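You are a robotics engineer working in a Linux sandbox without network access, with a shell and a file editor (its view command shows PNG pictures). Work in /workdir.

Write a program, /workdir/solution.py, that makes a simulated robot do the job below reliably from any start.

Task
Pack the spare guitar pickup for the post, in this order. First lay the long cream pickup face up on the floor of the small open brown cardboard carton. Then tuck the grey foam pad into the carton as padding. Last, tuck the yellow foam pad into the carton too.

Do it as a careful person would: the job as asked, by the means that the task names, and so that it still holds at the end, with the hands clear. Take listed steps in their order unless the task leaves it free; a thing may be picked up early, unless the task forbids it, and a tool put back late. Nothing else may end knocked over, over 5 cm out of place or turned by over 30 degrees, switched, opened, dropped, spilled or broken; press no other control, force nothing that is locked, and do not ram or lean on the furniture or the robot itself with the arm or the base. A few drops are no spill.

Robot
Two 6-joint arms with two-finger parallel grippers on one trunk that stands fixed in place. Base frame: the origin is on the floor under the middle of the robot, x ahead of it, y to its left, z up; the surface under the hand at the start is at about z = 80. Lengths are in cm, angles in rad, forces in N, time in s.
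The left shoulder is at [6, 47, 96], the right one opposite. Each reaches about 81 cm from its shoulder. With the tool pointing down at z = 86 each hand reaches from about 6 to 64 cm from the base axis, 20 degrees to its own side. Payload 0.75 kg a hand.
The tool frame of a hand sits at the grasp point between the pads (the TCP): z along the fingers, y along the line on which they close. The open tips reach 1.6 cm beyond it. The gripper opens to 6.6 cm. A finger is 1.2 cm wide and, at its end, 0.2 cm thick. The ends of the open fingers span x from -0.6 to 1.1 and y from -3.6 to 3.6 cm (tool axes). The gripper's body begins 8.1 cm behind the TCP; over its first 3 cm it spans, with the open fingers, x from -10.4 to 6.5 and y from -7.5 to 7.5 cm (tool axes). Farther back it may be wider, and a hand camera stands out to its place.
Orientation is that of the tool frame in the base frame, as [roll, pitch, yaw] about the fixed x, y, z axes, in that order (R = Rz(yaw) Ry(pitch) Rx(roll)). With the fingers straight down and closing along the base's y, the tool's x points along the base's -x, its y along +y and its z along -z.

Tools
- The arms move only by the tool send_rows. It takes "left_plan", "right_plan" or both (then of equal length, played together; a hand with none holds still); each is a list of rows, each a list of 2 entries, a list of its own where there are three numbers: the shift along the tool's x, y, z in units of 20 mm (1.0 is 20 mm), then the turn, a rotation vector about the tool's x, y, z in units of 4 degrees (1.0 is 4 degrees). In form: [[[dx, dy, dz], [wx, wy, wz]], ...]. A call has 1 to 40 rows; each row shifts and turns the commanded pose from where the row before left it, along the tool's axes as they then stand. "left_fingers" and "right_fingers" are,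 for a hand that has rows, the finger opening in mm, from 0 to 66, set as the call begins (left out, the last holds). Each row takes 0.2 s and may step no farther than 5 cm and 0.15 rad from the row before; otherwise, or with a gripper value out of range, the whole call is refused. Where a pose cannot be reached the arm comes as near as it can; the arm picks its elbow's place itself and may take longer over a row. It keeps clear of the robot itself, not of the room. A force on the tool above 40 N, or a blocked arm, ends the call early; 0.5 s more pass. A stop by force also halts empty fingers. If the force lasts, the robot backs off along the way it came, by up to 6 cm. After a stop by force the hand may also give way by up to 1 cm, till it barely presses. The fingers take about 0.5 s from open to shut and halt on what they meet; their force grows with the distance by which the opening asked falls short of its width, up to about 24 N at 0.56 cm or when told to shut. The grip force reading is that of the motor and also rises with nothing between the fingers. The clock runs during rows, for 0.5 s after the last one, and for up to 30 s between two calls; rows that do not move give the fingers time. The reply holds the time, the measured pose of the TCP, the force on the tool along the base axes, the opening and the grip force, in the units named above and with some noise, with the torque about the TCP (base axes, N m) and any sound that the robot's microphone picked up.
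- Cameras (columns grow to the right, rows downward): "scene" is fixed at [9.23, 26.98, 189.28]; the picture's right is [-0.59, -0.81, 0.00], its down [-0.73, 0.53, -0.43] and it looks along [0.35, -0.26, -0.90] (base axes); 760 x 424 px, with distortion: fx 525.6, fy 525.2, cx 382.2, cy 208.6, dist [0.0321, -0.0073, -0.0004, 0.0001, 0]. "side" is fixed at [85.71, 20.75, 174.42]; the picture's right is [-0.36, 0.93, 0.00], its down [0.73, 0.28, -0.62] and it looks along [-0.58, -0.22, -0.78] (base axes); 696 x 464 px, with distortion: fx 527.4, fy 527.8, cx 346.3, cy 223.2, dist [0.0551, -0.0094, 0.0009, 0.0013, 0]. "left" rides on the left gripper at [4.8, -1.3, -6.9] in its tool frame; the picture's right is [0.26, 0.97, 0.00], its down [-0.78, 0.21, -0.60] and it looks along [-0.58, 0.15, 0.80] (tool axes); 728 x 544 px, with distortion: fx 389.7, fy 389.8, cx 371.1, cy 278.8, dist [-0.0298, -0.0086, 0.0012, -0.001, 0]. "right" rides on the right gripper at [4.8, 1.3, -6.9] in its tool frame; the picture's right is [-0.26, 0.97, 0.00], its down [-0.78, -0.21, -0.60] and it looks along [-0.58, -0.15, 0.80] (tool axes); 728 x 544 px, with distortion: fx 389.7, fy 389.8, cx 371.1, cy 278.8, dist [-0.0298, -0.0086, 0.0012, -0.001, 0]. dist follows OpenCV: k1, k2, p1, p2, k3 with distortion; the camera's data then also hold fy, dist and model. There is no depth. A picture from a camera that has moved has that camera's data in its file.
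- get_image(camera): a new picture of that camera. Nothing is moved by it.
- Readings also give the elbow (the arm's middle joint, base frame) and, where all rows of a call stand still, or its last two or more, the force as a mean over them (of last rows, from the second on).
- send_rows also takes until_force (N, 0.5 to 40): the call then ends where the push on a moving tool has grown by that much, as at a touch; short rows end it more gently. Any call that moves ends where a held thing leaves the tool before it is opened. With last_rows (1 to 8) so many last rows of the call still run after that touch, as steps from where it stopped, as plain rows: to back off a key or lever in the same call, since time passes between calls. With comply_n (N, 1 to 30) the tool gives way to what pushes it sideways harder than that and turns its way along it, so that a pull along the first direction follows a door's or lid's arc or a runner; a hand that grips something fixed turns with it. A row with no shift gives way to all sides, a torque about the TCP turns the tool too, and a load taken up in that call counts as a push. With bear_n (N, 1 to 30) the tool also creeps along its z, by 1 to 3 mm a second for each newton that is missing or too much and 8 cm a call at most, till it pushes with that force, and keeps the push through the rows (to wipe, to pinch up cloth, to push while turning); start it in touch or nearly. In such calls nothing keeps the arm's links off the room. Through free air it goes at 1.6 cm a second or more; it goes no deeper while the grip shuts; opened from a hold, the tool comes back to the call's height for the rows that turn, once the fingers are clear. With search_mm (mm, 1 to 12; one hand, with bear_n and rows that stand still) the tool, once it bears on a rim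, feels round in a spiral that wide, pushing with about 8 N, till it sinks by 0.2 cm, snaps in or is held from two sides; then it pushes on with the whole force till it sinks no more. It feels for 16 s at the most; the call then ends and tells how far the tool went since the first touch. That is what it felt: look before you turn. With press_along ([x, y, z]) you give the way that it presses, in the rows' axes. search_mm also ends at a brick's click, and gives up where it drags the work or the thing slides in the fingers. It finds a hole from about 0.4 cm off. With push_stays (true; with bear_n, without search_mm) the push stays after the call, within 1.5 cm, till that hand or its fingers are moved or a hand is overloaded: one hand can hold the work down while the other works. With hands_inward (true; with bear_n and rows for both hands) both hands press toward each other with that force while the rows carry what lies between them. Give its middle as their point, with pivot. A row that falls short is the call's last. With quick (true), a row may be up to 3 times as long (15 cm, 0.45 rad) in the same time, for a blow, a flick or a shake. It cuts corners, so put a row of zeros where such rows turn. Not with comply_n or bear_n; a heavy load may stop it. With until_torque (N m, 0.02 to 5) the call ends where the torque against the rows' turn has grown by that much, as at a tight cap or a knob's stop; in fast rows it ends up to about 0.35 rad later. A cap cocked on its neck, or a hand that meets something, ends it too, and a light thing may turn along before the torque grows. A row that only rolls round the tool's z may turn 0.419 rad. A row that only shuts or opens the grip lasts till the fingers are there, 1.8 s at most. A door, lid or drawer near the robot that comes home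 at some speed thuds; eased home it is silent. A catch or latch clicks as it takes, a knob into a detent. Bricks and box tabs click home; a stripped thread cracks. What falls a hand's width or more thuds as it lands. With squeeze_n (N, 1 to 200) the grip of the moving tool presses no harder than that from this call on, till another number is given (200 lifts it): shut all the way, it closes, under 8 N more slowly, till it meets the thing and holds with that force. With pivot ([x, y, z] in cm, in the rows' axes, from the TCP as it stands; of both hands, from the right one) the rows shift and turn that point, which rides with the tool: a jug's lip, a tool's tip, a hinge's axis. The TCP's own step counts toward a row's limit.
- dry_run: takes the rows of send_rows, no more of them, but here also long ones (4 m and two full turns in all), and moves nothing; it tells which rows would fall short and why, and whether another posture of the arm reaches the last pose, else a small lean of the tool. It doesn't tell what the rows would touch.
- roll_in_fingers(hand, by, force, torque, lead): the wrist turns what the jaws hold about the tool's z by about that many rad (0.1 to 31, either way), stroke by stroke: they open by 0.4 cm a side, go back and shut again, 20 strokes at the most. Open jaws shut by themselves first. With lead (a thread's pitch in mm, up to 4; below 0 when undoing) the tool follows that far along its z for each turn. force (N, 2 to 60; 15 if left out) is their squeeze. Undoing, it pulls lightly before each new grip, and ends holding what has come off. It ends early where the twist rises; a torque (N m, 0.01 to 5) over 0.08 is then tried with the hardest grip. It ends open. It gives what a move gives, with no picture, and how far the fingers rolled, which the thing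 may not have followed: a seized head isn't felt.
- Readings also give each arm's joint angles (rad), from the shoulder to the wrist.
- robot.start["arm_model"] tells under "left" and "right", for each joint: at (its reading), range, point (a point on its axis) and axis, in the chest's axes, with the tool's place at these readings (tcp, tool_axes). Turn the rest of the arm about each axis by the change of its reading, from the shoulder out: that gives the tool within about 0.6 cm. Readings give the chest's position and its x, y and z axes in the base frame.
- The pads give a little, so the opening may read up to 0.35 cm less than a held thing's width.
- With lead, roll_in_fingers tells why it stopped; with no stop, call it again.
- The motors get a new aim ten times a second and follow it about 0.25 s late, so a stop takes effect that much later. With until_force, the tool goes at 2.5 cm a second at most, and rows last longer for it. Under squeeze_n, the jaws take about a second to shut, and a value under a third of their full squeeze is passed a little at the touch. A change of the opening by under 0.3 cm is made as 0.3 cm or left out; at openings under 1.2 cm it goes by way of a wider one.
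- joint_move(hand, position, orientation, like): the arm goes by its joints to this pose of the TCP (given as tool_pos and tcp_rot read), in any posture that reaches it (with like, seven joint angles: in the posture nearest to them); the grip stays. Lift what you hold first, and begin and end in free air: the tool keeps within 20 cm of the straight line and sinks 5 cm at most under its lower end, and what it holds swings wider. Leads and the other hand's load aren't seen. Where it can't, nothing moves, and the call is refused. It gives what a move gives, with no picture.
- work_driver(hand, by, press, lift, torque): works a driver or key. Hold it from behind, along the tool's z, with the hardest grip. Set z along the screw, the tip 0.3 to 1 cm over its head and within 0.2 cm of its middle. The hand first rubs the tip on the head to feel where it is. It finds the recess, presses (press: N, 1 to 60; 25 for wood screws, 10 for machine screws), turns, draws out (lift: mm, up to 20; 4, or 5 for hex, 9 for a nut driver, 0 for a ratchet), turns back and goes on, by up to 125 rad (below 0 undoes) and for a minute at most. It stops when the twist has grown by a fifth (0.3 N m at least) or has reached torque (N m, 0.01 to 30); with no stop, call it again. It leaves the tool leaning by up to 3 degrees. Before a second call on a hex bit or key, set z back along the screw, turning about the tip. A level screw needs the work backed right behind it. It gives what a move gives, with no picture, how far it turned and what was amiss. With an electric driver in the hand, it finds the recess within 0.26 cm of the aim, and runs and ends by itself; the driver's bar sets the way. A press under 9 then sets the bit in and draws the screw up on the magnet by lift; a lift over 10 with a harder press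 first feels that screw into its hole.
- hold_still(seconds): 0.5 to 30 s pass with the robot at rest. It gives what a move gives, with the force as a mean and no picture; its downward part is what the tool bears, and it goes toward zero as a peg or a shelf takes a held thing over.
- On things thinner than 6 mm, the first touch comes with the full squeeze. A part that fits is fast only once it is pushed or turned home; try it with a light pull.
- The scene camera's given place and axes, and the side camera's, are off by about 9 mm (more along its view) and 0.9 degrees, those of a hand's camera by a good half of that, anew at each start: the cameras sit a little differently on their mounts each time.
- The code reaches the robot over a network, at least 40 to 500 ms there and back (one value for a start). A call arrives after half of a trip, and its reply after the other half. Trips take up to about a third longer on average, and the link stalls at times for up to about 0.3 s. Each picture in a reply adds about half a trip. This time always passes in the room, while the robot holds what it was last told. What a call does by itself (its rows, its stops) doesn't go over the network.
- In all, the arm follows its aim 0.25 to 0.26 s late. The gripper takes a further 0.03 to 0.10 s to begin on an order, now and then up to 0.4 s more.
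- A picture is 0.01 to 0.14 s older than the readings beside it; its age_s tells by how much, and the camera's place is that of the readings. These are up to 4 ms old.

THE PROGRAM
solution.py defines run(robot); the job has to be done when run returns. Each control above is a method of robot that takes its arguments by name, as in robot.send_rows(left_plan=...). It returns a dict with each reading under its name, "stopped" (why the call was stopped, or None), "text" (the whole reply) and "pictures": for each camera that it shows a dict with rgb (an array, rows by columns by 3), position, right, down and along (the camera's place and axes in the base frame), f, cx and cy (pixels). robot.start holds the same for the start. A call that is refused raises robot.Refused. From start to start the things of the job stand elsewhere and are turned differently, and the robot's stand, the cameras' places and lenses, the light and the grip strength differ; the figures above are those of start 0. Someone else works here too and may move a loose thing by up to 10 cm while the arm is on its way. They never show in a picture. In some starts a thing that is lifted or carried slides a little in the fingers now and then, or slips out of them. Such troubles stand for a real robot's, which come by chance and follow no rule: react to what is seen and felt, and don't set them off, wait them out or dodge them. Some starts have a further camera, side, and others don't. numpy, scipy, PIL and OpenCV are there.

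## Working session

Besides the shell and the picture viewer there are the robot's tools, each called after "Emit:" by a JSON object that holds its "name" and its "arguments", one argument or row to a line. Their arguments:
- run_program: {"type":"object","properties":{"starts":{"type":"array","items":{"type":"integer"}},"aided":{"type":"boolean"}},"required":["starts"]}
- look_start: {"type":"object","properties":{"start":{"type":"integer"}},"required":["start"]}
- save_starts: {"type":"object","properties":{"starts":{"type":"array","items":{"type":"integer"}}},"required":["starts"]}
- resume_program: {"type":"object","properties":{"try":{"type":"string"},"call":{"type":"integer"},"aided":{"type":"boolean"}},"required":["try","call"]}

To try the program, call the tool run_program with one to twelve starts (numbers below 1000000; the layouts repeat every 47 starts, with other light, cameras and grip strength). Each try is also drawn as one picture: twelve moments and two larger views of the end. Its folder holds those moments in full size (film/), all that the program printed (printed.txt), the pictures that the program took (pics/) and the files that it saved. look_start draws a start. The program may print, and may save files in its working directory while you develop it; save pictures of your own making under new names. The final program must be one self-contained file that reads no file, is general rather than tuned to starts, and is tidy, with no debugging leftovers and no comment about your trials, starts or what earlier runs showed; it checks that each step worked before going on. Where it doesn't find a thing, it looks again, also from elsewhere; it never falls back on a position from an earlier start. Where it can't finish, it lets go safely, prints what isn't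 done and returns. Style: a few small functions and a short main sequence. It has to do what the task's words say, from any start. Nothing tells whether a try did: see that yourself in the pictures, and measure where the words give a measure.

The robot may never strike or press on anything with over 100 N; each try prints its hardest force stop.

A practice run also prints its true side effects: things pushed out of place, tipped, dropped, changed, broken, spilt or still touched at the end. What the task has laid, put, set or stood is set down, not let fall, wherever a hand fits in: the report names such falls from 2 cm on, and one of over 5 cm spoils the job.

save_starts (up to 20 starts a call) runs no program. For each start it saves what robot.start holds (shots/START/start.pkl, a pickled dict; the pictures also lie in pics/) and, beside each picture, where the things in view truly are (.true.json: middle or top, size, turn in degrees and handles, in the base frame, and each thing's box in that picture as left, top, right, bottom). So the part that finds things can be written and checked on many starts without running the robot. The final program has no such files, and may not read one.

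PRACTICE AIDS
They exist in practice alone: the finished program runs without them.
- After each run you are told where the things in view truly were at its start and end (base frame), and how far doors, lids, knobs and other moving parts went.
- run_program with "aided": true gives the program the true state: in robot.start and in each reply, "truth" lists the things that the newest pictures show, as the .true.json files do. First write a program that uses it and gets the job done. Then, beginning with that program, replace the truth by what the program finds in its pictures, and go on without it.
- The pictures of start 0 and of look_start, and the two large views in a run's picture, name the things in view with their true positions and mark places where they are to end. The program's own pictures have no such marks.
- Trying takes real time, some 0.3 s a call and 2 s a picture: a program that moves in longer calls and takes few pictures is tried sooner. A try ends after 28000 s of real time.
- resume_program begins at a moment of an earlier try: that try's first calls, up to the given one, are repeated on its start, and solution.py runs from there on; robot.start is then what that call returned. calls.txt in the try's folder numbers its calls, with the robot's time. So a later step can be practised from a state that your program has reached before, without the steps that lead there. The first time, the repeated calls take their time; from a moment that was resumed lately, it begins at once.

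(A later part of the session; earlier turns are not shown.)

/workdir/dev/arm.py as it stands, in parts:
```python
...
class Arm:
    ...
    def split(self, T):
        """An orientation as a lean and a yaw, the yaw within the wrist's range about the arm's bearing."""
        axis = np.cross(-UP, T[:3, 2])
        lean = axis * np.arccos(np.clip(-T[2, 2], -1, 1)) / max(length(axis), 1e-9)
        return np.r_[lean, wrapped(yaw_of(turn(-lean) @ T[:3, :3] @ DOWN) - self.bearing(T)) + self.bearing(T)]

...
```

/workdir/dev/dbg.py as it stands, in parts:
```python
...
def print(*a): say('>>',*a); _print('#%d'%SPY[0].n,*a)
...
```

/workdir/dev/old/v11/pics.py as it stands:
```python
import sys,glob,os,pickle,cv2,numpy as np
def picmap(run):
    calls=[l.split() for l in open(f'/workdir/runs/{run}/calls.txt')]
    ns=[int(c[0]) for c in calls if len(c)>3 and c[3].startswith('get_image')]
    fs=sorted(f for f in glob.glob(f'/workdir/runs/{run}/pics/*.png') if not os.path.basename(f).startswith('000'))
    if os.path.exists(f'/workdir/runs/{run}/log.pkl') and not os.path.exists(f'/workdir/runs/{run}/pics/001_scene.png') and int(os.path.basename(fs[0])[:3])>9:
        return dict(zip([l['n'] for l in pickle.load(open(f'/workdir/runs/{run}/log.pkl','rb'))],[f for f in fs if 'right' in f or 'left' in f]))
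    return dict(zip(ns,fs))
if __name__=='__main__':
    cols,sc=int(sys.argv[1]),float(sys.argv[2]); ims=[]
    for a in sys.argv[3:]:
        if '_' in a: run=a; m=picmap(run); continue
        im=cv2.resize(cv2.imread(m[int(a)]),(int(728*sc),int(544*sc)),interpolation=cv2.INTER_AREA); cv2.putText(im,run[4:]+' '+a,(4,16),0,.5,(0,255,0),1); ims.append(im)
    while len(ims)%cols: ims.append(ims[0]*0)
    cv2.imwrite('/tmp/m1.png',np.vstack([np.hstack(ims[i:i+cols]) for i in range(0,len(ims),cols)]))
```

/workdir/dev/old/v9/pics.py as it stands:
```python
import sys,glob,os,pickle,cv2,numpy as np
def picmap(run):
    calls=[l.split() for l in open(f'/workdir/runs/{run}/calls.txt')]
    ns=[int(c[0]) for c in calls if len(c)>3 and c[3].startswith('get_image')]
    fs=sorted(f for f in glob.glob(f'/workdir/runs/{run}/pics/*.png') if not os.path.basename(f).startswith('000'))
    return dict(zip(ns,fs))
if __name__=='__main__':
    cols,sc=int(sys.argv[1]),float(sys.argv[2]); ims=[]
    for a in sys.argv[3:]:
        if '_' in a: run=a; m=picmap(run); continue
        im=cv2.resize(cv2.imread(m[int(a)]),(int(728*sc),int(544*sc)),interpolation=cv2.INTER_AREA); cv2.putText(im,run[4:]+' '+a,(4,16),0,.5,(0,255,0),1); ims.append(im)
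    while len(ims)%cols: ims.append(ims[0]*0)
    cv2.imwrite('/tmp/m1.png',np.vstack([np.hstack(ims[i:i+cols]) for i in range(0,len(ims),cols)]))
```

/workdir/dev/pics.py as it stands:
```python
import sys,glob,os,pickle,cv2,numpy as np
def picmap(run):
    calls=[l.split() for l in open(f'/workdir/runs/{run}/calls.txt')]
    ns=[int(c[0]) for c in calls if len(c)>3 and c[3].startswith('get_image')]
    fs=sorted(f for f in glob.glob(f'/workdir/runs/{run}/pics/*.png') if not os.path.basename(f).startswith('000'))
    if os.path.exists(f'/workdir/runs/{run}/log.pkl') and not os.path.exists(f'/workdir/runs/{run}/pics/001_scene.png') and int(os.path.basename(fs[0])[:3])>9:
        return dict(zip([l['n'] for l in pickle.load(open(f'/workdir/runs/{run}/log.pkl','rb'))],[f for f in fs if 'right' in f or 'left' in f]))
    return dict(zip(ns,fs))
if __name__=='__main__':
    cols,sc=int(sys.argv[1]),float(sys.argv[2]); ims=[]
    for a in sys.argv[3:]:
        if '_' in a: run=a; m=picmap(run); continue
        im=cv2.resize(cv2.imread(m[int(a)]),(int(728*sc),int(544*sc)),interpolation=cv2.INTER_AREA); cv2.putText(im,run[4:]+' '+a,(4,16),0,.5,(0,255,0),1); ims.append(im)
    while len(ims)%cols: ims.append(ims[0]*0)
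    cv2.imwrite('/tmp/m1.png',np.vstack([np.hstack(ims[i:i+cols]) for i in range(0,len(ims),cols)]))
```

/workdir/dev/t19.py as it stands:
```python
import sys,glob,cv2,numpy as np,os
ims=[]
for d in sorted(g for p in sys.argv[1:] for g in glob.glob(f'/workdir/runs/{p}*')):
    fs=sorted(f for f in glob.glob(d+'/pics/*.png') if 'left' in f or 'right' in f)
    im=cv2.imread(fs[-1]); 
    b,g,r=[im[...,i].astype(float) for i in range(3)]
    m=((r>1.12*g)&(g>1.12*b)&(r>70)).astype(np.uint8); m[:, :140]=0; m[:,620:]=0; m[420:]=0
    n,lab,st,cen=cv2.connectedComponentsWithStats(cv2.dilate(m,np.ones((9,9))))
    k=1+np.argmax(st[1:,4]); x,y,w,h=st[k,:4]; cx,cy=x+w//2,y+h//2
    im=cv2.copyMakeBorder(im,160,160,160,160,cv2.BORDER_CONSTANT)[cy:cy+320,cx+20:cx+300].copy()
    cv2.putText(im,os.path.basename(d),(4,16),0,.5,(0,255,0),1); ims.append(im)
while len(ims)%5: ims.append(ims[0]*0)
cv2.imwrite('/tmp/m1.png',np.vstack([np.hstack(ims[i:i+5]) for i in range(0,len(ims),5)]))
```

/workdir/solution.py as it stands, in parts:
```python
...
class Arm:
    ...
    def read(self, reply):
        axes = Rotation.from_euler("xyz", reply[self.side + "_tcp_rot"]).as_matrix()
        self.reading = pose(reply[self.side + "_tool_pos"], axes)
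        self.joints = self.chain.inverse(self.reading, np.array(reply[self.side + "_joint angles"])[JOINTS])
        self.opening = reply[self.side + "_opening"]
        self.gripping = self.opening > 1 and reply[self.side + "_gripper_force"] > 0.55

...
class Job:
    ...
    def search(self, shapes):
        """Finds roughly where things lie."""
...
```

Emit:
{"name": "run_program", "arguments": {
  "starts": [44,45,46,340849,594325,519832,52098,172976,634249,921998]
}}

```text
start 44: the program ran to its end; ended at 164 s after 117 calls; force stops 0; side effects: none; picture: runs/053_start44/film.png
truly, at the start (base frame, cm): cream spare pickup middle [27.7, -14.9, 80.7], turned 155.0 degrees; screw box top [40.2, -19.2, 80.4], turned 105.0 degrees; grey foam cleaning pad middle [49.2, -1.3, 81.4]; open screw carton middle [40.2, -19.2, 81.8], turned 105.0 degrees; yellow foam wax applicator middle [36.1, -35.2, 81.4]; nine volt battery middle [31.5, -6.5, 80.8], turned -90.0 degrees; white index card middle [58.0, -24.0, 80.0], turned -90.0 degrees; maple finish sample middle [62.0, -38.0, 80.6], turned -86.0 degrees; rubber stamp middle [55.0, -56.0, 83.9], turned -90.0 degrees; third tuning peg middle [59.8, 21.7, 83.3], turned to 0.0 degrees (shut 0.0, open 360.0); red test probe middle [64.5, 0.0, 80.6], turned -90.0 degrees; black test probe middle [64.5, 8.0, 80.6], turned -90.0 degrees; third string post middle [62.9, 21.7, 85.7], turned to 0.0 degrees (shut 0.0, open 360.0); second tuning peg middle [59.8, 25.1, 83.3], turned to 0.0 degrees (shut 0.0, open 360.0)
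truly, at the end (base frame, cm): cream spare pickup middle [38.6, -21.0, 81.1], turned -73.0 degrees; screw box top [40.4, -19.3, 80.4], turned 107.0 degrees; grey foam cleaning pad middle [41.9, -21.2, 81.8]; open screw carton middle [40.4, -19.3, 81.8], turned 107.0 degrees; yellow foam wax applicator middle [40.3, -16.1, 81.8]; rubber stamp middle [55.0, -56.0, 83.9], turned -90.0 degrees; ink pad lid middle [53.5, -66.5, 81.4], turned to -0.0 degrees (shut 0.0, open 115.0); black ink pad middle [53.7, -66.5, 80.6], turned -90.0 degrees; maple finish sample middle [62.0, -38.0, 80.6], turned -86.0 degrees
truly, parts that move: third tuning peg turns from 0 (shut) to 360 (open) degrees: 0 at the start, 0 to 0 on the way, 0 at the end; third string post turns from 0 (shut) to 360 (open) degrees: 0 at the start, 0 to 0 on the way, 0 at the end; second tuning peg turns from 0 (shut) to 360 (open) degrees: 0 at the start, 0 to 0 on the way, 0 at the end; ink pad lid turns from 0 (shut) to 115 (open) degrees: -0 at the start, -0 to -0 on the way, -0 at the end; control plate tone knob turns from 0 (shut) to 300 (open) degrees: 0 at the start, 0 to 0 on the way, 0 at the end; control plate volume knob turns from 0 (shut) to 300 (open) degrees: 0 at the start, 0 to 0 on the way, 0 at the end; sixth string post turns from 0 (shut) to 360 (open) degrees: -0 at the start, -0 to -0 on the way, -0 at the end; second string post turns from 0 (shut) to 360 (open) degrees: 0 at the start, 0 to 0 on the way, 0 at the end

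start 45: the program ran to its end; ended at 214 s after 122 calls; force stops 0; side effects: none; picture: runs/053_start45/film.png
truly, at the start (base frame, cm): cream spare pickup middle [30.4, 2.8, 80.7], turned -120.0 degrees; screw box top [41.2, 10.2, 80.4], turned -132.0 degrees; grey foam cleaning pad middle [38.7, 24.7, 81.4]; open screw carton middle [41.2, 10.2, 81.8], turned -132.0 degrees; yellow foam wax applicator middle [38.4, -10.7, 81.4]; nine volt battery middle [31.5, 22.3, 80.8], turned -90.0 degrees; third tuning peg middle [59.8, 31.7, 83.3], turned to 0.0 degrees (shut 0.0, open 360.0); second tuning peg middle [59.9, 35.1, 83.3], turned to 0.0 degrees (shut 0.0, open 360.0); third string post middle [62.9, 31.7, 85.7], turned to 0.0 degrees (shut 0.0, open 360.0); second string post middle [62.9, 35.1, 85.7], turned to 0.0 degrees (shut 0.0, open 360.0); first tuning peg middle [59.9, 38.5, 83.3], turned to 0.0 degrees (shut 0.0, open 360.0); first string post middle [62.9, 38.5, 85.7], turned to 0.0 degrees (shut 0.0, open 360.0); sixth string post middle [67.1, 31.7, 85.7], turned to -0.0 degrees (shut 0.0, open 360.0); fifth string post middle [67.1, 35.1, 85.7], turned to -0.0 degrees (shut 0.0, open 360.0); fourth string post middle [67.1, 38.5, 85.7], turned to -0.0 degrees (shut 0.0, open 360.0); black test probe middle [64.5, 18.0, 80.6], turned -90.0 degrees
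truly, at the end (base frame, cm): cream spare pickup middle [38.5, 11.2, 81.1], turned 52.0 degrees; screw box top [40.9, 10.6, 80.4], turned -128.0 degrees; grey foam cleaning pad middle [40.3, 8.4, 81.8]; open screw carton middle [40.9, 10.6, 81.8], turned -128.0 degrees; yellow foam wax applicator middle [43.5, 12.6, 81.8]; nine volt battery middle [31.5, 22.3, 80.8], turned -90.0 degrees; ink pad lid middle [53.5, -56.5, 81.4], turned to -0.0 degrees (shut 0.0, open 115.0); rubber stamp middle [55.0, -46.0, 83.9], turned -90.0 degrees; black ink pad middle [53.7, -56.5, 80.6], turned -90.0 degrees; first tuning peg middle [59.9, 38.5, 83.3], turned to 0.0 degrees (shut 0.0, open 360.0); second tuning peg middle [59.9, 35.1, 83.3], turned to 0.0 degrees (shut 0.0, open 360.0); first string post middle [62.9, 38.5, 85.7], turned to 0.0 degrees (shut 0.0, open 360.0); third tuning peg middle [59.8, 31.7, 83.3], turned to 0.0 degrees (shut 0.0, open 360.0); second string post middle [62.9, 35.1, 85.7], turned to 0.0 degrees (shut 0.0, open 360.0)
truly, parts that move: third tuning peg turns from 0 (shut) to 360 (open) degrees: 0 at the start, 0 to 0 on the way, 0 at the end; second tuning peg turns from 0 (shut) to 360 (open) degrees: 0 at the start, 0 to 0 on the way, 0 at the end; third string post turns from 0 (shut) to 360 (open) degrees: 0 at the start, 0 to 0 on the way, 0 at the end; second string post turns from 0 (shut) to 360 (open) degrees: 0 at the start, 0 to 0 on the way, 0 at the end; first tuning peg turns from 0 (shut) to 360 (open) degrees: 0 at the start, 0 to 0 on the way, 0 at the end; first string post turns from 0 (shut) to 360 (open) degrees: 0 at the start, 0 to 0 on the way, 0 at the end; sixth string post turns from 0 (shut) to 360 (open) degrees: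 -0 at the start, -0 to -0 on the way, -0 at the end; fifth string post turns from 0 (shut) to 360 (open) degrees: -0 at the start, -0 to -0 on the way, -0 at the end

start 46: the program ran to its end; ended at 247 s after 136 calls; force stops 0; side effects: none; picture: runs/053_start46/film.png
truly, at the start (base frame, cm): cream spare pickup middle [37.9, -3.8, 80.7], turned 107.0 degrees; screw box top [52.2, -8.1, 80.4], turned -17.0 degrees; grey foam cleaning pad middle [44.7, 15.5, 81.4]; open screw carton middle [52.2, -8.1, 81.8], turned -17.0 degrees; yellow foam wax applicator middle [37.9, -17.1, 81.4]; nine volt battery middle [40.2, 6.8, 80.8], turned -90.0 degrees; third tuning peg middle [64.8, 26.7, 83.3], turned to 0.0 degrees (shut 0.0, open 360.0); red test probe middle [69.5, 5.0, 80.6], turned -90.0 degrees; black test probe middle [69.5, 13.0, 80.6], turned -90.0 degrees; third string post middle [67.9, 26.7, 85.7], turned to 0.0 degrees (shut 0.0, open 360.0); second tuning peg middle [64.8, 30.1, 83.3], turned to 0.0 degrees (shut 0.0, open 360.0); second string post middle [67.9, 30.1, 85.7], turned to 0.0 degrees (shut 0.0, open 360.0); first tuning peg middle [64.8, 33.5, 83.3], turned to 0.0 degrees (shut 0.0, open 360.0); white index card middle [63.0, -19.0, 80.0], turned -90.0 degrees
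truly, at the end (base frame, cm): cream spare pickup middle [50.2, -10.2, 81.1], turned -20.0 degrees; screw box top [51.9, -8.4, 80.4], turned -20.0 degrees; grey foam cleaning pad middle [50.2, -6.9, 81.8]; open screw carton middle [51.9, -8.4, 81.8], turned -20.0 degrees; yellow foam wax applicator middle [55.1, -8.7, 81.8]; rubber stamp middle [60.0, -51.0, 83.9], turned -90.0 degrees; ink pad lid middle [58.5, -61.5, 81.4], turned to -0.0 degrees (shut 0.0, open 115.0); black ink pad middle [58.7, -61.5, 80.6], turned -90.0 degrees
truly, parts that move: third tuning peg turns from 0 (shut) to 360 (open) degrees: 0 at the start, 0 to 0 on the way, 0 at the end; third string post turns from 0 (shut) to 360 (open) degrees: 0 at the start, 0 to 0 on the way, 0 at the end; second tuning peg turns from 0 (shut) to 360 (open) degrees: 0 at the start, 0 to 0 on the way, 0 at the end; second string post turns from 0 (shut) to 360 (open) degrees: 0 at the start, 0 to 0 on the way, 0 at the end; first tuning peg turns from 0 (shut) to 360 (open) degrees: 0 at the start, 0 to 0 on the way, 0 at the end; ink pad lid turns from 0 (shut) to 115 (open) degrees: -0 at the start, -0 to -0 on the way, -0 at the end; control plate tone knob turns from 0 (shut) to 300 (open) degrees: 0 at the start, 0 to 0 on the way, 0 at the end; sixth string post turns from 0 (shut) to 360 (open) degrees: -0 at the start, -0 to -0 on the way, -0 at the end
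Trying again: the right arm stopped: stopped in row 2 (right hand): the held thing left the tool; the commanded pose is now the measured one

start 340849: the program ran to its end; ended at 358 s after 207 calls; force stops 0; side effects: none; picture: runs/053_start340849/film.png
truly, at the start (base frame, cm): cream spare pickup middle [25.7, -11.5, 80.7], turned -61.0 degrees; screw box top [41.5, -1.7, 80.4], turned 62.0 degrees; grey foam cleaning pad middle [39.0, 11.0, 81.4]; open screw carton middle [41.5, -1.7, 81.8], turned 62.0 degrees; yellow foam wax applicator middle [35.9, -15.5, 81.4]; nine volt battery middle [31.5, 9.2, 80.8], turned -90.0 degrees; rubber stamp middle [55.0, -31.0, 83.9], turned -90.0 degrees; ink pad lid middle [53.5, -41.5, 81.4], turned to -0.0 degrees (shut 0.0, open 115.0); black ink pad middle [53.7, -41.5, 80.6], turned -90.0 degrees; maple finish sample middle [62.0, -13.0, 80.6], turned -86.0 degrees; white index card middle [58.0, 1.0, 80.0], turned -90.0 degrees; open wax tin middle [71.0, -30.0, 81.0], turned -105.0 degrees; red test probe middle [64.5, 25.0, 80.6], turned -90.0 degrees; sanding block middle [71.0, -41.0, 81.5], turned 0.0 degrees; black test probe middle [64.5, 33.0, 80.6], turned -90.0 degrees; mahogany offcut middle [63.0, -54.0, 82.2], turned -90.0 degrees
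truly, at the end (base frame, cm): cream spare pickup middle [39.7, -1.4, 81.1], turned -107.0 degrees; screw box top [42.1, -1.2, 80.4], turned 73.0 degrees; grey foam cleaning pad middle [42.3, -3.4, 81.8]; open screw carton middle [42.1, -1.2, 81.8], turned 73.0 degrees; yellow foam wax applicator middle [43.8, 1.5, 81.9]; ink pad lid middle [53.5, -41.5, 81.4], turned to -0.0 degrees (shut 0.0, open 115.0); black ink pad middle [53.7, -41.5, 80.6], turned -90.0 degrees; rubber stamp middle [55.4, -31.8, 83.9], turned -88.0 degrees; mahogany offcut middle [63.0, -54.0, 82.2], turned -90.0 degrees
truly, parts that move: ink pad lid turns from 0 (shut) to 115 (open) degrees: -0 at the start, -0 to -0 on the way, -0 at the end; first tuning peg turns from 0 (shut) to 360 (open) degrees: 0 at the start, 0 to 0 on the way, 0 at the end; control plate tone knob turns from 0 (shut) to 300 (open) degrees: 0 at the start, 0 to 0 on the way, 0 at the end; control plate volume knob turns from 0 (shut) to 300 (open) degrees: 0 at the start, 0 to 0 on the way, 0 at the end; second tuning peg turns from 0 (shut) to 360 (open) degrees: 0 at the start, 0 to 0 on the way, 0 at the end; third tuning peg turns from 0 (shut) to 360 (open) degrees: 0 at the start, 0 to 0 on the way, 0 at the end; second string post turns from 0 (shut) to 360 (open) degrees: 0 at the start, 0 to 0 on the way, 0 at the end; third string post turns from 0 (shut) to 360 (open) degrees: 0 at the start, 0 to 0 on the way, 0 at the end
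Trying again: the right arm stopped: stopped in row 10 (right hand): the held thing left the tool; the commanded pose is now the measured one
Trying again: the pickup is not where it was
Trying again: the pickup is not where it was
Trying again: the pickup is not where it was
Trying again: the pickup is not where it was

start 594325: the program ran to its end; ended at 124 s after 102 calls; force stops 0; side effects: none; picture: runs/053_start594325/film.png
truly, at the start (base frame, cm): cream spare pickup middle [27.6, -21.5, 80.7], turned -118.0 degrees; screw box top [43.3, -23.3, 80.4], turned -147.0 degrees; grey foam cleaning pad middle [46.3, -3.9, 81.4]; open screw carton middle [43.3, -23.3, 81.8], turned -147.0 degrees; yellow foam wax applicator middle [34.3, -36.5, 81.4]; first tuning peg middle [59.8, 28.5, 83.3], turned to 0.0 degrees (shut 0.0, open 360.0); cork-faced neck rest middle [65.0, 40.0, 81.8], turned -90.0 degrees; first string post middle [62.9, 28.5, 85.7], turned to 0.0 degrees (shut 0.0, open 360.0); second tuning peg middle [59.8, 25.1, 83.3], turned to 0.0 degrees (shut 0.0, open 360.0); fourth string post middle [67.1, 28.5, 85.7], turned to -0.0 degrees (shut 0.0, open 360.0); rubber stamp middle [55.0, -56.0, 83.9], turned -90.0 degrees; third tuning peg middle [59.8, 21.7, 83.3], turned to 0.0 degrees (shut 0.0, open 360.0); fifth string post middle [67.1, 25.1, 85.7], turned to -0.0 degrees (shut 0.0, open 360.0); maple finish sample middle [62.0, -38.0, 80.6], turned -86.0 degrees; white index card middle [58.0, -24.0, 80.0], turned -90.0 degrees; fourth tuning peg middle [70.2, 28.5, 83.3], turned to -0.0 degrees (shut 0.0, open 360.0)
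truly, at the end (base frame, cm): cream spare pickup middle [43.2, -25.8, 81.1], turned -150.0 degrees; screw box top [43.0, -23.3, 80.4], turned -149.0 degrees; grey foam cleaning pad middle [40.8, -23.7, 81.8]; open screw carton middle [43.0, -23.3, 81.8], turned -149.0 degrees; yellow foam wax applicator middle [45.3, -20.9, 81.9]; rubber stamp middle [55.0, -56.0, 83.9], turned -90.0 degrees; ink pad lid middle [53.5, -66.5, 81.4], turned to -0.0 degrees (shut 0.0, open 115.0); black ink pad middle [53.7, -66.5, 80.6], turned -90.0 degrees; first tuning peg middle [59.8, 28.5, 83.3], turned to 0.0 degrees (shut 0.0, open 360.0)
truly, parts that move: first tuning peg turns from 0 (shut) to 360 (open) degrees: 0 at the start, 0 to 0 on the way, 0 at the end; first string post turns from 0 (shut) to 360 (open) degrees: 0 at the start, 0 to 0 on the way, 0 at the end; second tuning peg turns from 0 (shut) to 360 (open) degrees: 0 at the start, 0 to 0 on the way, 0 at the end; fourth string post turns from 0 (shut) to 360 (open) degrees: -0 at the start, -0 to -0 on the way, -0 at the end; third tuning peg turns from 0 (shut) to 360 (open) degrees: 0 at the start, 0 to 0 on the way, 0 at the end; fifth string post turns from 0 (shut) to 360 (open) degrees: -0 at the start, -0 to -0 on the way, -0 at the end; fourth tuning peg turns from 0 (shut) to 360 (open) degrees: -0 at the start, -0 to -0 on the way, -0 at the end; ink pad lid turns from 0 (shut) to 115 (open) degrees: -0 at the start, -0 to -0 on the way, -0 at the end

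start 519832: the program ran to its end; ended at 408 s after 223 calls; force stops 0; side effects: none; picture: runs/053_start519832/film.png
truly, at the start (base frame, cm): cream spare pickup middle [29.4, -23.4, 80.7], turned 0.0 degrees; screw box top [40.9, -11.6, 80.4], turned 70.0 degrees; grey foam cleaning pad middle [35.4, 4.3, 81.4]; open screw carton middle [40.9, -11.6, 81.8], turned 70.0 degrees; yellow foam wax applicator middle [32.5, -33.7, 81.4]; nine volt battery middle [31.5, -7.1, 80.8], turned -90.0 degrees; white index card middle [58.0, -14.0, 80.0], turned -90.0 degrees; red test probe middle [64.5, 10.0, 80.6], turned -90.0 degrees; black test probe middle [64.5, 18.0, 80.6], turned -90.0 degrees; third tuning peg middle [59.8, 31.7, 83.3], turned to 0.0 degrees (shut 0.0, open 360.0); rubber stamp middle [55.0, -46.0, 83.9], turned -90.0 degrees; second tuning peg middle [59.9, 35.1, 83.3], turned to 0.0 degrees (shut 0.0, open 360.0)
truly, at the end (base frame, cm): cream spare pickup middle [39.6, -9.8, 81.1], turned 66.0 degrees; screw box top [42.1, -9.8, 80.4], turned 67.0 degrees; grey foam cleaning pad middle [41.9, -12.0, 81.8]; open screw carton middle [42.1, -9.8, 81.8], turned 67.0 degrees; yellow foam wax applicator middle [44.2, -7.3, 81.9]; ink pad lid middle [53.5, -56.5, 81.4], turned to -0.0 degrees (shut 0.0, open 115.0); rubber stamp middle [55.0, -46.0, 83.9], turned -90.0 degrees; black ink pad middle [53.7, -56.5, 80.6], turned -90.0 degrees; first tuning peg middle [59.9, 38.5, 83.3], turned to 0.0 degrees (shut 0.0, open 360.0); second tuning peg middle [59.9, 35.1, 83.3], turned to 0.0 degrees (shut 0.0, open 360.0); third tuning peg middle [59.8, 31.7, 83.3], turned to 0.0 degrees (shut 0.0, open 360.0)
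truly, parts that move: third tuning peg turns from 0 (shut) to 360 (open) degrees: 0 at the start, 0 to 0 on the way, 0 at the end; second tuning peg turns from 0 (shut) to 360 (open) degrees: 0 at the start, 0 to 0 on the way, 0 at the end; first tuning peg turns from 0 (shut) to 360 (open) degrees: 0 at the start, 0 to 0 on the way, 0 at the end; ink pad lid turns from 0 (shut) to 115 (open) degrees: -0 at the start, -0 to -0 on the way, -0 at the end; control plate tone knob turns from 0 (shut) to 300 (open) degrees: 0 at the start, 0 to 0 on the way, 0 at the end; control plate volume knob turns from 0 (shut) to 300 (open) degrees: 0 at the start, 0 to 0 on the way, 0 at the end; third string post turns from 0 (shut) to 360 (open) degrees: 0 at the start, 0 to 0 on the way, 0 at the end; sixth string post turns from 0 (shut) to 360 (open) degrees: -0 at the start, -0 to -0 on the way, -0 at the end
Trying again: the right arm stopped: stopped in row 8 (right hand): the held thing left the tool; the commanded pose is now the measured one
Trying again: the pickup is not in the fingers
Trying again: the right arm stopped: stopped in row 4 (right hand): the held thing left the tool; the commanded pose is now the measured one

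start 52098: the program ran to its end; ended at 202 s after 127 calls; force stops 0; side effects: none; picture: runs/053_start52098/film.png
truly, at the start (base frame, cm): cream spare pickup middle [32.8, 11.7, 80.7], turned -26.0 degrees; screw box top [46.4, 6.1, 80.4], turned -18.0 degrees; grey foam cleaning pad middle [34.6, 32.0, 81.4]; open screw carton middle [46.4, 6.1, 81.8], turned -18.0 degrees; yellow foam wax applicator middle [48.5, -5.7, 81.4]; nine volt battery middle [31.5, 23.3, 80.8], turned -90.0 degrees; white index card middle [58.0, -19.0, 80.0], turned -90.0 degrees; red test probe middle [64.5, 5.0, 80.6], turned -90.0 degrees; black test probe middle [64.5, 13.0, 80.6], turned -90.0 degrees; third tuning peg middle [59.8, 26.7, 83.3], turned to 0.0 degrees (shut 0.0, open 360.0); second tuning peg middle [59.8, 30.1, 83.3], turned to 0.0 degrees (shut 0.0, open 360.0); third string post middle [62.9, 26.7, 85.7], turned to 0.0 degrees (shut 0.0, open 360.0); second string post middle [62.9, 30.1, 85.7], turned to 0.0 degrees (shut 0.0, open 360.0); first tuning peg middle [59.8, 33.5, 83.3], turned to 0.0 degrees (shut 0.0, open 360.0); first string post middle [62.9, 33.5, 85.7], turned to 0.0 degrees (shut 0.0, open 360.0); maple finish sample middle [62.0, -33.0, 80.6], turned -86.0 degrees
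truly, at the end (base frame, cm): cream spare pickup middle [45.5, 9.0, 81.1], turned -17.0 degrees; screw box top [45.7, 6.6, 80.4], turned -17.0 degrees; grey foam cleaning pad middle [43.3, 6.6, 81.8]; open screw carton middle [45.7, 6.6, 81.8], turned -17.0 degrees; yellow foam wax applicator middle [48.1, 4.9, 81.9]; nine volt battery middle [31.5, 23.3, 80.8], turned -90.0 degrees; rubber stamp middle [55.0, -51.0, 83.9], turned -90.0 degrees; ink pad lid middle [53.5, -61.5, 81.4], turned to -0.0 degrees (shut 0.0, open 115.0); black ink pad middle [53.7, -61.5, 80.6], turned -90.0 degrees; first tuning peg middle [59.8, 33.5, 83.3], turned to 0.0 degrees (shut 0.0, open 360.0); second tuning peg middle [59.8, 30.1, 83.3], turned to 0.0 degrees (shut 0.0, open 360.0); first string post middle [62.9, 33.5, 85.7], turned to 0.0 degrees (shut 0.0, open 360.0)
truly, parts that move: third tuning peg turns from 0 (shut) to 360 (open) degrees: 0 at the start, 0 to 0 on the way, 0 at the end; second tuning peg turns from 0 (shut) to 360 (open) degrees: 0 at the start, 0 to 0 on the way, 0 at the end; third string post turns from 0 (shut) to 360 (open) degrees: 0 at the start, 0 to 0 on the way, 0 at the end; second string post turns from 0 (shut) to 360 (open) degrees: 0 at the start, 0 to 0 on the way, 0 at the end; first tuning peg turns from 0 (shut) to 360 (open) degrees: 0 at the start, 0 to 0 on the way, 0 at the end; first string post turns from 0 (shut) to 360 (open) degrees: 0 at the start, 0 to 0 on the way, 0 at the end; ink pad lid turns from 0 (shut) to 115 (open) degrees: -0 at the start, -0 to -0 on the way, -0 at the end; sixth string post turns from 0 (shut) to 360 (open) degrees: -0 at the start, -0 to -0 on the way, -0 at the end

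start 172976: the program ran to its end; ended at 191 s after 114 calls; force stops 0; side effects: none; picture: runs/053_start172976/film.png
truly, at the start (base frame, cm): cream spare pickup middle [40.3, -18.1, 80.7], turned -14.0 degrees; screw box top [54.8, -1.7, 80.4], turned 103.0 degrees; grey foam cleaning pad middle [43.8, -10.0, 81.4]; open screw carton middle [54.8, -1.7, 81.8], turned 103.0 degrees; yellow foam wax applicator middle [34.4, -26.5, 81.4]; nine volt battery middle [36.5, -4.3, 80.8], turned -90.0 degrees
truly, at the end (base frame, cm): cream spare pickup middle [52.4, -4.8, 81.1], turned 98.0 degrees; screw box top [54.5, -3.5, 80.4], turned 99.0 degrees; grey foam cleaning pad middle [55.7, -5.5, 81.8]; open screw carton middle [54.5, -3.5, 81.8], turned 99.0 degrees; yellow foam wax applicator middle [54.9, -0.3, 81.9]; rubber stamp middle [60.0, -51.0, 83.9], turned -90.0 degrees; ink pad lid middle [58.5, -61.5, 81.4], turned to -0.0 degrees (shut 0.0, open 115.0); black ink pad middle [58.7, -61.5, 80.6], turned -90.0 degrees
truly, parts that move: ink pad lid turns from 0 (shut) to 115 (open) degrees: -0 at the start, -0 to -0 on the way, -0 at the end; third tuning peg turns from 0 (shut) to 360 (open) degrees: 0 at the start, 0 to 0 on the way, 0 at the end; third string post turns from 0 (shut) to 360 (open) degrees: 0 at the start, 0 to 0 on the way, 0 at the end; second tuning peg turns from 0 (shut) to 360 (open) degrees: 0 at the start, 0 to 0 on the way, 0 at the end; second string post turns from 0 (shut) to 360 (open) degrees: 0 at the start, 0 to 0 on the way, 0 at the end; sixth string post turns from 0 (shut) to 360 (open) degrees: -0 at the start, -0 to -0 on the way, -0 at the end; first tuning peg turns from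 0 (shut) to 360 (open) degrees: 0 at the start, 0 to 0 on the way, 0 at the end; fifth string post turns from 0 (shut) to 360 (open) degrees: -0 at the start, -0 to -0 on the way, -0 at the end

start 634249: the program ran to its end; ended at 237 s after 141 calls; force stops 0; side effects: none; picture: runs/053_start634249/film.png
truly, at the start (base frame, cm): cream spare pickup middle [40.9, 5.1, 80.7], turned -17.0 degrees; screw box top [53.2, 12.2, 80.4], turned -28.0 degrees; grey foam cleaning pad middle [47.3, 35.9, 81.4]; open screw carton middle [53.2, 12.2, 81.8], turned -28.0 degrees; yellow foam wax applicator middle [45.3, -4.5, 81.4]; nine volt battery middle [36.5, 21.1, 80.8], turned -90.0 degrees
truly, at the end (base frame, cm): cream spare pickup middle [53.4, 14.7, 81.1], turned -28.0 degrees; screw box top [53.2, 12.3, 80.4], turned -27.0 degrees; grey foam cleaning pad middle [50.9, 12.5, 81.8]; open screw carton middle [53.2, 12.3, 81.8], turned -27.0 degrees; yellow foam wax applicator middle [55.5, 10.1, 81.9]; nine volt battery middle [36.5, 21.1, 80.8], turned -90.0 degrees; rubber stamp middle [60.0, -51.0, 83.9], turned -90.0 degrees; ink pad lid middle [58.5, -61.5, 81.4], turned to -0.0 degrees (shut 0.0, open 115.0); black ink pad middle [58.7, -61.5, 80.6], turned -90.0 degrees
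truly, parts that move: ink pad lid turns from 0 (shut) to 115 (open) degrees: -0 at the start, -0 to -0 on the way, -0 at the end; third tuning peg turns from 0 (shut) to 360 (open) degrees: 0 at the start, 0 to 0 on the way, 0 at the end; third string post turns from 0 (shut) to 360 (open) degrees: 0 at the start, 0 to 0 on the way, 0 at the end; second tuning peg turns from 0 (shut) to 360 (open) degrees: 0 at the start, 0 to 0 on the way, 0 at the end; second string post turns from 0 (shut) to 360 (open) degrees: 0 at the start, 0 to 0 on the way, 0 at the end; first tuning peg turns from 0 (shut) to 360 (open) degrees: 0 at the start, 0 to 0 on the way, 0 at the end; sixth string post turns from 0 (shut) to 360 (open) degrees: -0 at the start, -0 to -0 on the way, -0 at the end; first string post turns from 0 (shut) to 360 (open) degrees: 0 at the start, 0 to 0 on the way, 0 at the end
Trying again: the right arm stopped: stopped in row 2 (right hand): the held thing left the tool; the commanded pose is now the measured one

start 921998: the program ran to its end; ended at 223 s after 144 calls; force stops 0; side effects: none; picture: runs/053_start921998/film.png
truly, at the start (base frame, cm): cream spare pickup middle [37.9, -3.8, 80.7], turned 107.0 degrees; screw box top [52.2, -8.1, 80.4], turned -17.0 degrees; grey foam cleaning pad middle [44.7, 15.5, 81.4]; open screw carton middle [52.2, -8.1, 81.8], turned -17.0 degrees; yellow foam wax applicator middle [37.9, -17.1, 81.4]; nine volt battery middle [40.2, 6.8, 80.8], turned -90.0 degrees; third tuning peg middle [64.8, 26.7, 83.3], turned to 0.0 degrees (shut 0.0, open 360.0); white index card middle [63.0, -19.0, 80.0], turned -90.0 degrees; third string post middle [67.9, 26.7, 85.7], turned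 to 0.0 degrees (shut 0.0, open 360.0); red test probe middle [69.5, 5.0, 80.6], turned -90.0 degrees; black test probe middle [69.5, 13.0, 80.6], turned -90.0 degrees; second tuning peg middle [64.8, 30.1, 83.3], turned to 0.0 degrees (shut 0.0, open 360.0); second string post middle [67.9, 30.1, 85.7], turned to 0.0 degrees (shut 0.0, open 360.0); first tuning peg middle [64.8, 33.5, 83.3], turned to 0.0 degrees (shut 0.0, open 360.0)
truly, at the end (base frame, cm): cream spare pickup middle [49.9, -10.3, 81.1], turned -17.0 degrees; screw box top [51.6, -8.5, 80.4], turned -17.0 degrees; grey foam cleaning pad middle [49.8, -7.1, 81.8]; open screw carton middle [51.6, -8.5, 81.8], turned -17.0 degrees; yellow foam wax applicator middle [54.9, -8.6, 82.0]; rubber stamp middle [60.0, -51.0, 83.9], turned -90.0 degrees; ink pad lid middle [58.5, -61.5, 81.4], turned to -0.0 degrees (shut 0.0, open 115.0); black ink pad middle [58.7, -61.5, 80.6], turned -90.0 degrees
truly, parts that move: third tuning peg turns from 0 (shut) to 360 (open) degrees: 0 at the start, 0 to 0 on the way, 0 at the end; third string post turns from 0 (shut) to 360 (open) degrees: 0 at the start, 0 to 0 on the way, 0 at the end; second tuning peg turns from 0 (shut) to 360 (open) degrees: 0 at the start, 0 to 0 on the way, 0 at the end; second string post turns from 0 (shut) to 360 (open) degrees: 0 at the start, 0 to 0 on the way, 0 at the end; first tuning peg turns from 0 (shut) to 360 (open) degrees: 0 at the start, 0 to 0 on the way, 0 at the end; ink pad lid turns from 0 (shut) to 115 (open) degrees: -0 at the start, -0 to -0 on the way, -0 at the end; control plate tone knob turns from 0 (shut) to 300 (open) degrees: 0 at the start, 0 to 0 on the way, 0 at the end; sixth string post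 turns from 0 (shut) to 360 (open) degrees: -0 at the start, -0 to -0 on the way, -0 at the end
The yellow pad will not settle any further in the carton.
```

```bash
cd /workdir/dev; python3 t19.py 053_
```

```text
(no output)
```

View /tmp/m1.png

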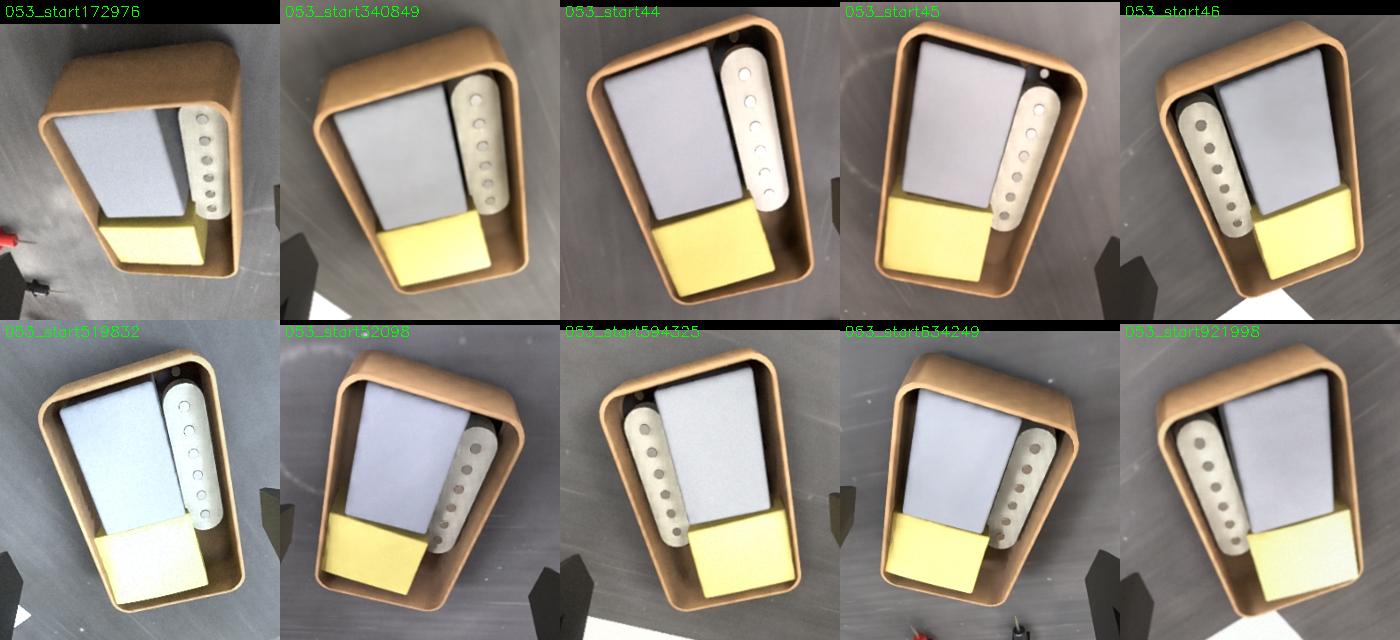

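View /workdir/runs/053_start340849/film.png

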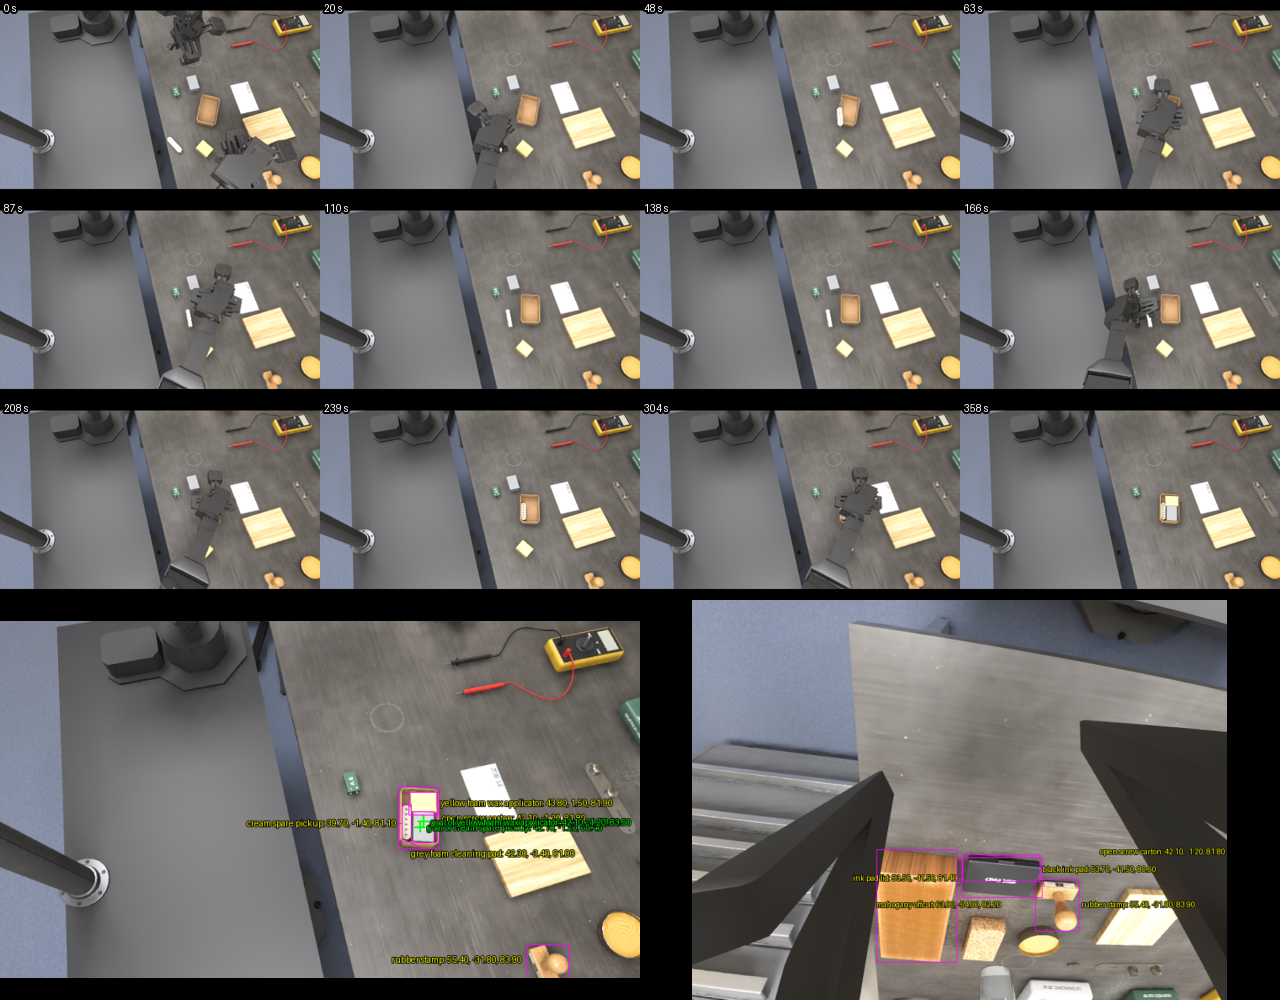

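```bash
cd /workdir/dev; python3 - <<'EOF'
from pics import picmap
import json,numpy as np
run='053_start340849'; m=picmap(run); T={int(l.split()[0]):l.split()[1] for l in open(f'/workdir/runs/{run}/calls.txt') if l[0].isdigit()}
for n,f in m.items():
    if 17<n<115:
        p=json.load(open(f[:-4]+'.json')); print(n,T[n],f.split('_')[-1][:-4],np.round(p['position']) if 'scene' not in f and 'side' not in f else '',end=' | ')
EOF
```

```text
21 35.2 right [36. -8. 98.] | 23 38.2 right [36. -9. 99.] | 26 42.5 right [ 36.  -9. 100.] | 28 48.8 scene  | 29 49.2 side  | 31 53.6 right [ 33. -10. 108.] | 34 63.4 right [ 31. -14.  99.] | 36 67.0 right [ 34. -11. 102.] | 38 69.3 right [ 35. -10.  99.] | 40 71.4 right [35. -9. 96.] | 48 82.8 right [33. -9. 99.] | 51 86.9 right [36. -9. 99.] | 53 90.6 right [ 32. -12. 102.] | 56 96.1 right [38. -9. 99.] | 58 101.9 scene  | 59 102.3 side  | 61 106.6 right [ 29. -13. 108.] | 64 116.2 right [30. -4. 99.] | 67 123.2 right [ 38. -10.  98.] | 69 128.9 scene  | 70 129.4 side  | 72 133.7 right [ 29. -13. 109.] | 75 143.5 right [ 31. -11.  98.] | 77 148.6 scene  | 78 148.9 side  | 80 154.0 right [ 32. -10. 100.] | 82 156.6 right [32. -8. 96.] | 84 158.8 right [32. -7. 93.] | 92 171.7 right [29. -7. 93.] | 100 188.8 right [ 38. -23.  99.] | 102 191.2 right [ 40. -22.  95.] | 104 193.3 right [ 40. -22.  92.] | 106 195.4 right [ 40. -21.  89.] | 109 199.8 right [ 40. -21.  94.] | 111 202.7 right [39. -7. 94.] | 113 204.6 right [39. -7. 93.] | 
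```

```bash
cd /workdir/dev; python3 pics.py 4 0.48 053_start340849 21 26 34 40 48 56 64 67 75 84 100 106; python3 - <<'EOF'
import cv2,numpy as np
from pics import picmap
m=picmap('053_start340849'); import glob
fs=[glob.glob('/workdir/runs/053_start340849/pics/000_scene.png')[0]]+[m[n] for n in m if 'scene' in m[n]]
print([n for n in m if 'scene' in m[n]])
a=cv2.imread(fs[0]).astype(float)
import json
for f in fs:
    im=cv2.imread(f).astype(float); b=cv2.imread(fs[1]).astype(float)
    print(f[-14:],abs(cv2.GaussianBlur(im-b,(0,0),1))[385:424,620:690].mean().round(1))
EOF
```

```text
[3, 28, 58, 69, 77, 133]
/000_scene.png 2.5
/004_scene.png 0.0
/035_scene.png 2.6
/073_scene.png 2.6
/087_scene.png 2.5
/097_scene.png 2.6
/161_scene.png 22.9
```

View /tmp/m1.png

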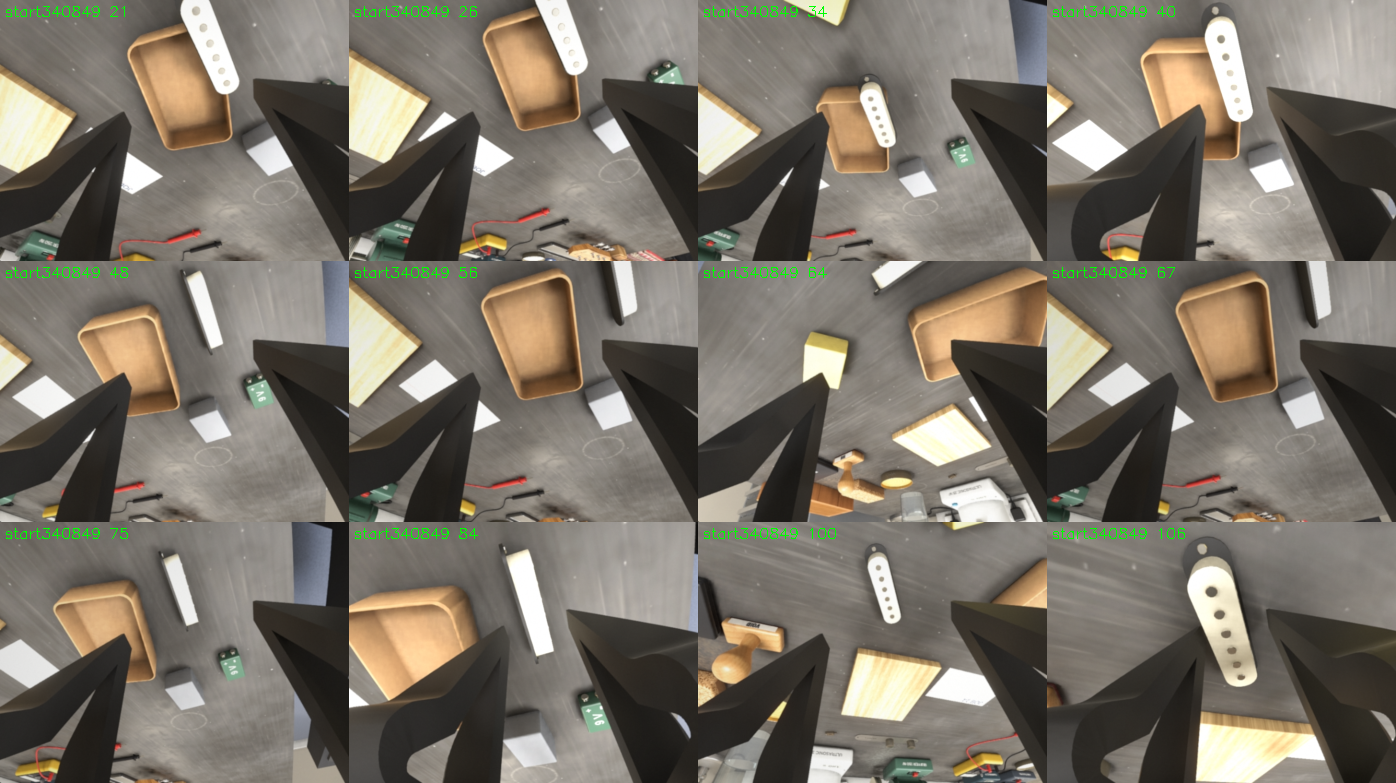

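```bash
cd /workdir; cat > dev/t40.py <<'EOF'
import glob,re,collections
n=0
for f in sorted(glob.glob('/workdir/runs/0[1-5]*/log.txt')):
    if 'x3' in f: continue
    src=open(f.replace('log.txt','solution.py')).read()
    if 'DROPS' in src or 'fake' in src.lower(): continue
    L=open(f).read().split('\n'); n+=1
    for i,l in enumerate(L):
        if '>>' in l and ('left the tool' in l or 'not in the fingers' in l):
            prev=[m for m in L[:i] if '== ' in m]
            sh=[re.search(r'(pickup|grey|yellow)',m) for m in prev if 'fetch' in m or 'put_in' in m or 'pick_up' in m]
            sh=sh[-1][1] if sh and sh[-1] else '?'
            if sh=='pickup': continue
            after=[m.split('>>')[1][:60].replace('Trying again: the','') for m in L[i+1:] if '>>' in m]
            print(f[14:-8],sh,prev[-1].split('==')[1].split()[0],re.search(r'row \d+|not in',l)[0],len(after),after[:1],after[-1:] if len(after)>1 else '')
print(n)
EOF
python3 dev/t40.py | cut -c1-200
```

```text
010_start4 yellow pick_up row 7 1 ['  yellow pad is not where it was'] 
011_start1 yellow pick_up row 2 0 [] 
020_start31 yellow pick_up row 7 0 [] 
040_start85 yellow pick_up row 2 1 ['  left arm stopped: stopped in row 2 (left '] 
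040_start85 yellow pick_up row 2 0 [] 
051_start85 yellow pick_up row 2 0 [] 
052_start110 yellow pick_up row 2 0 [] 
97
```

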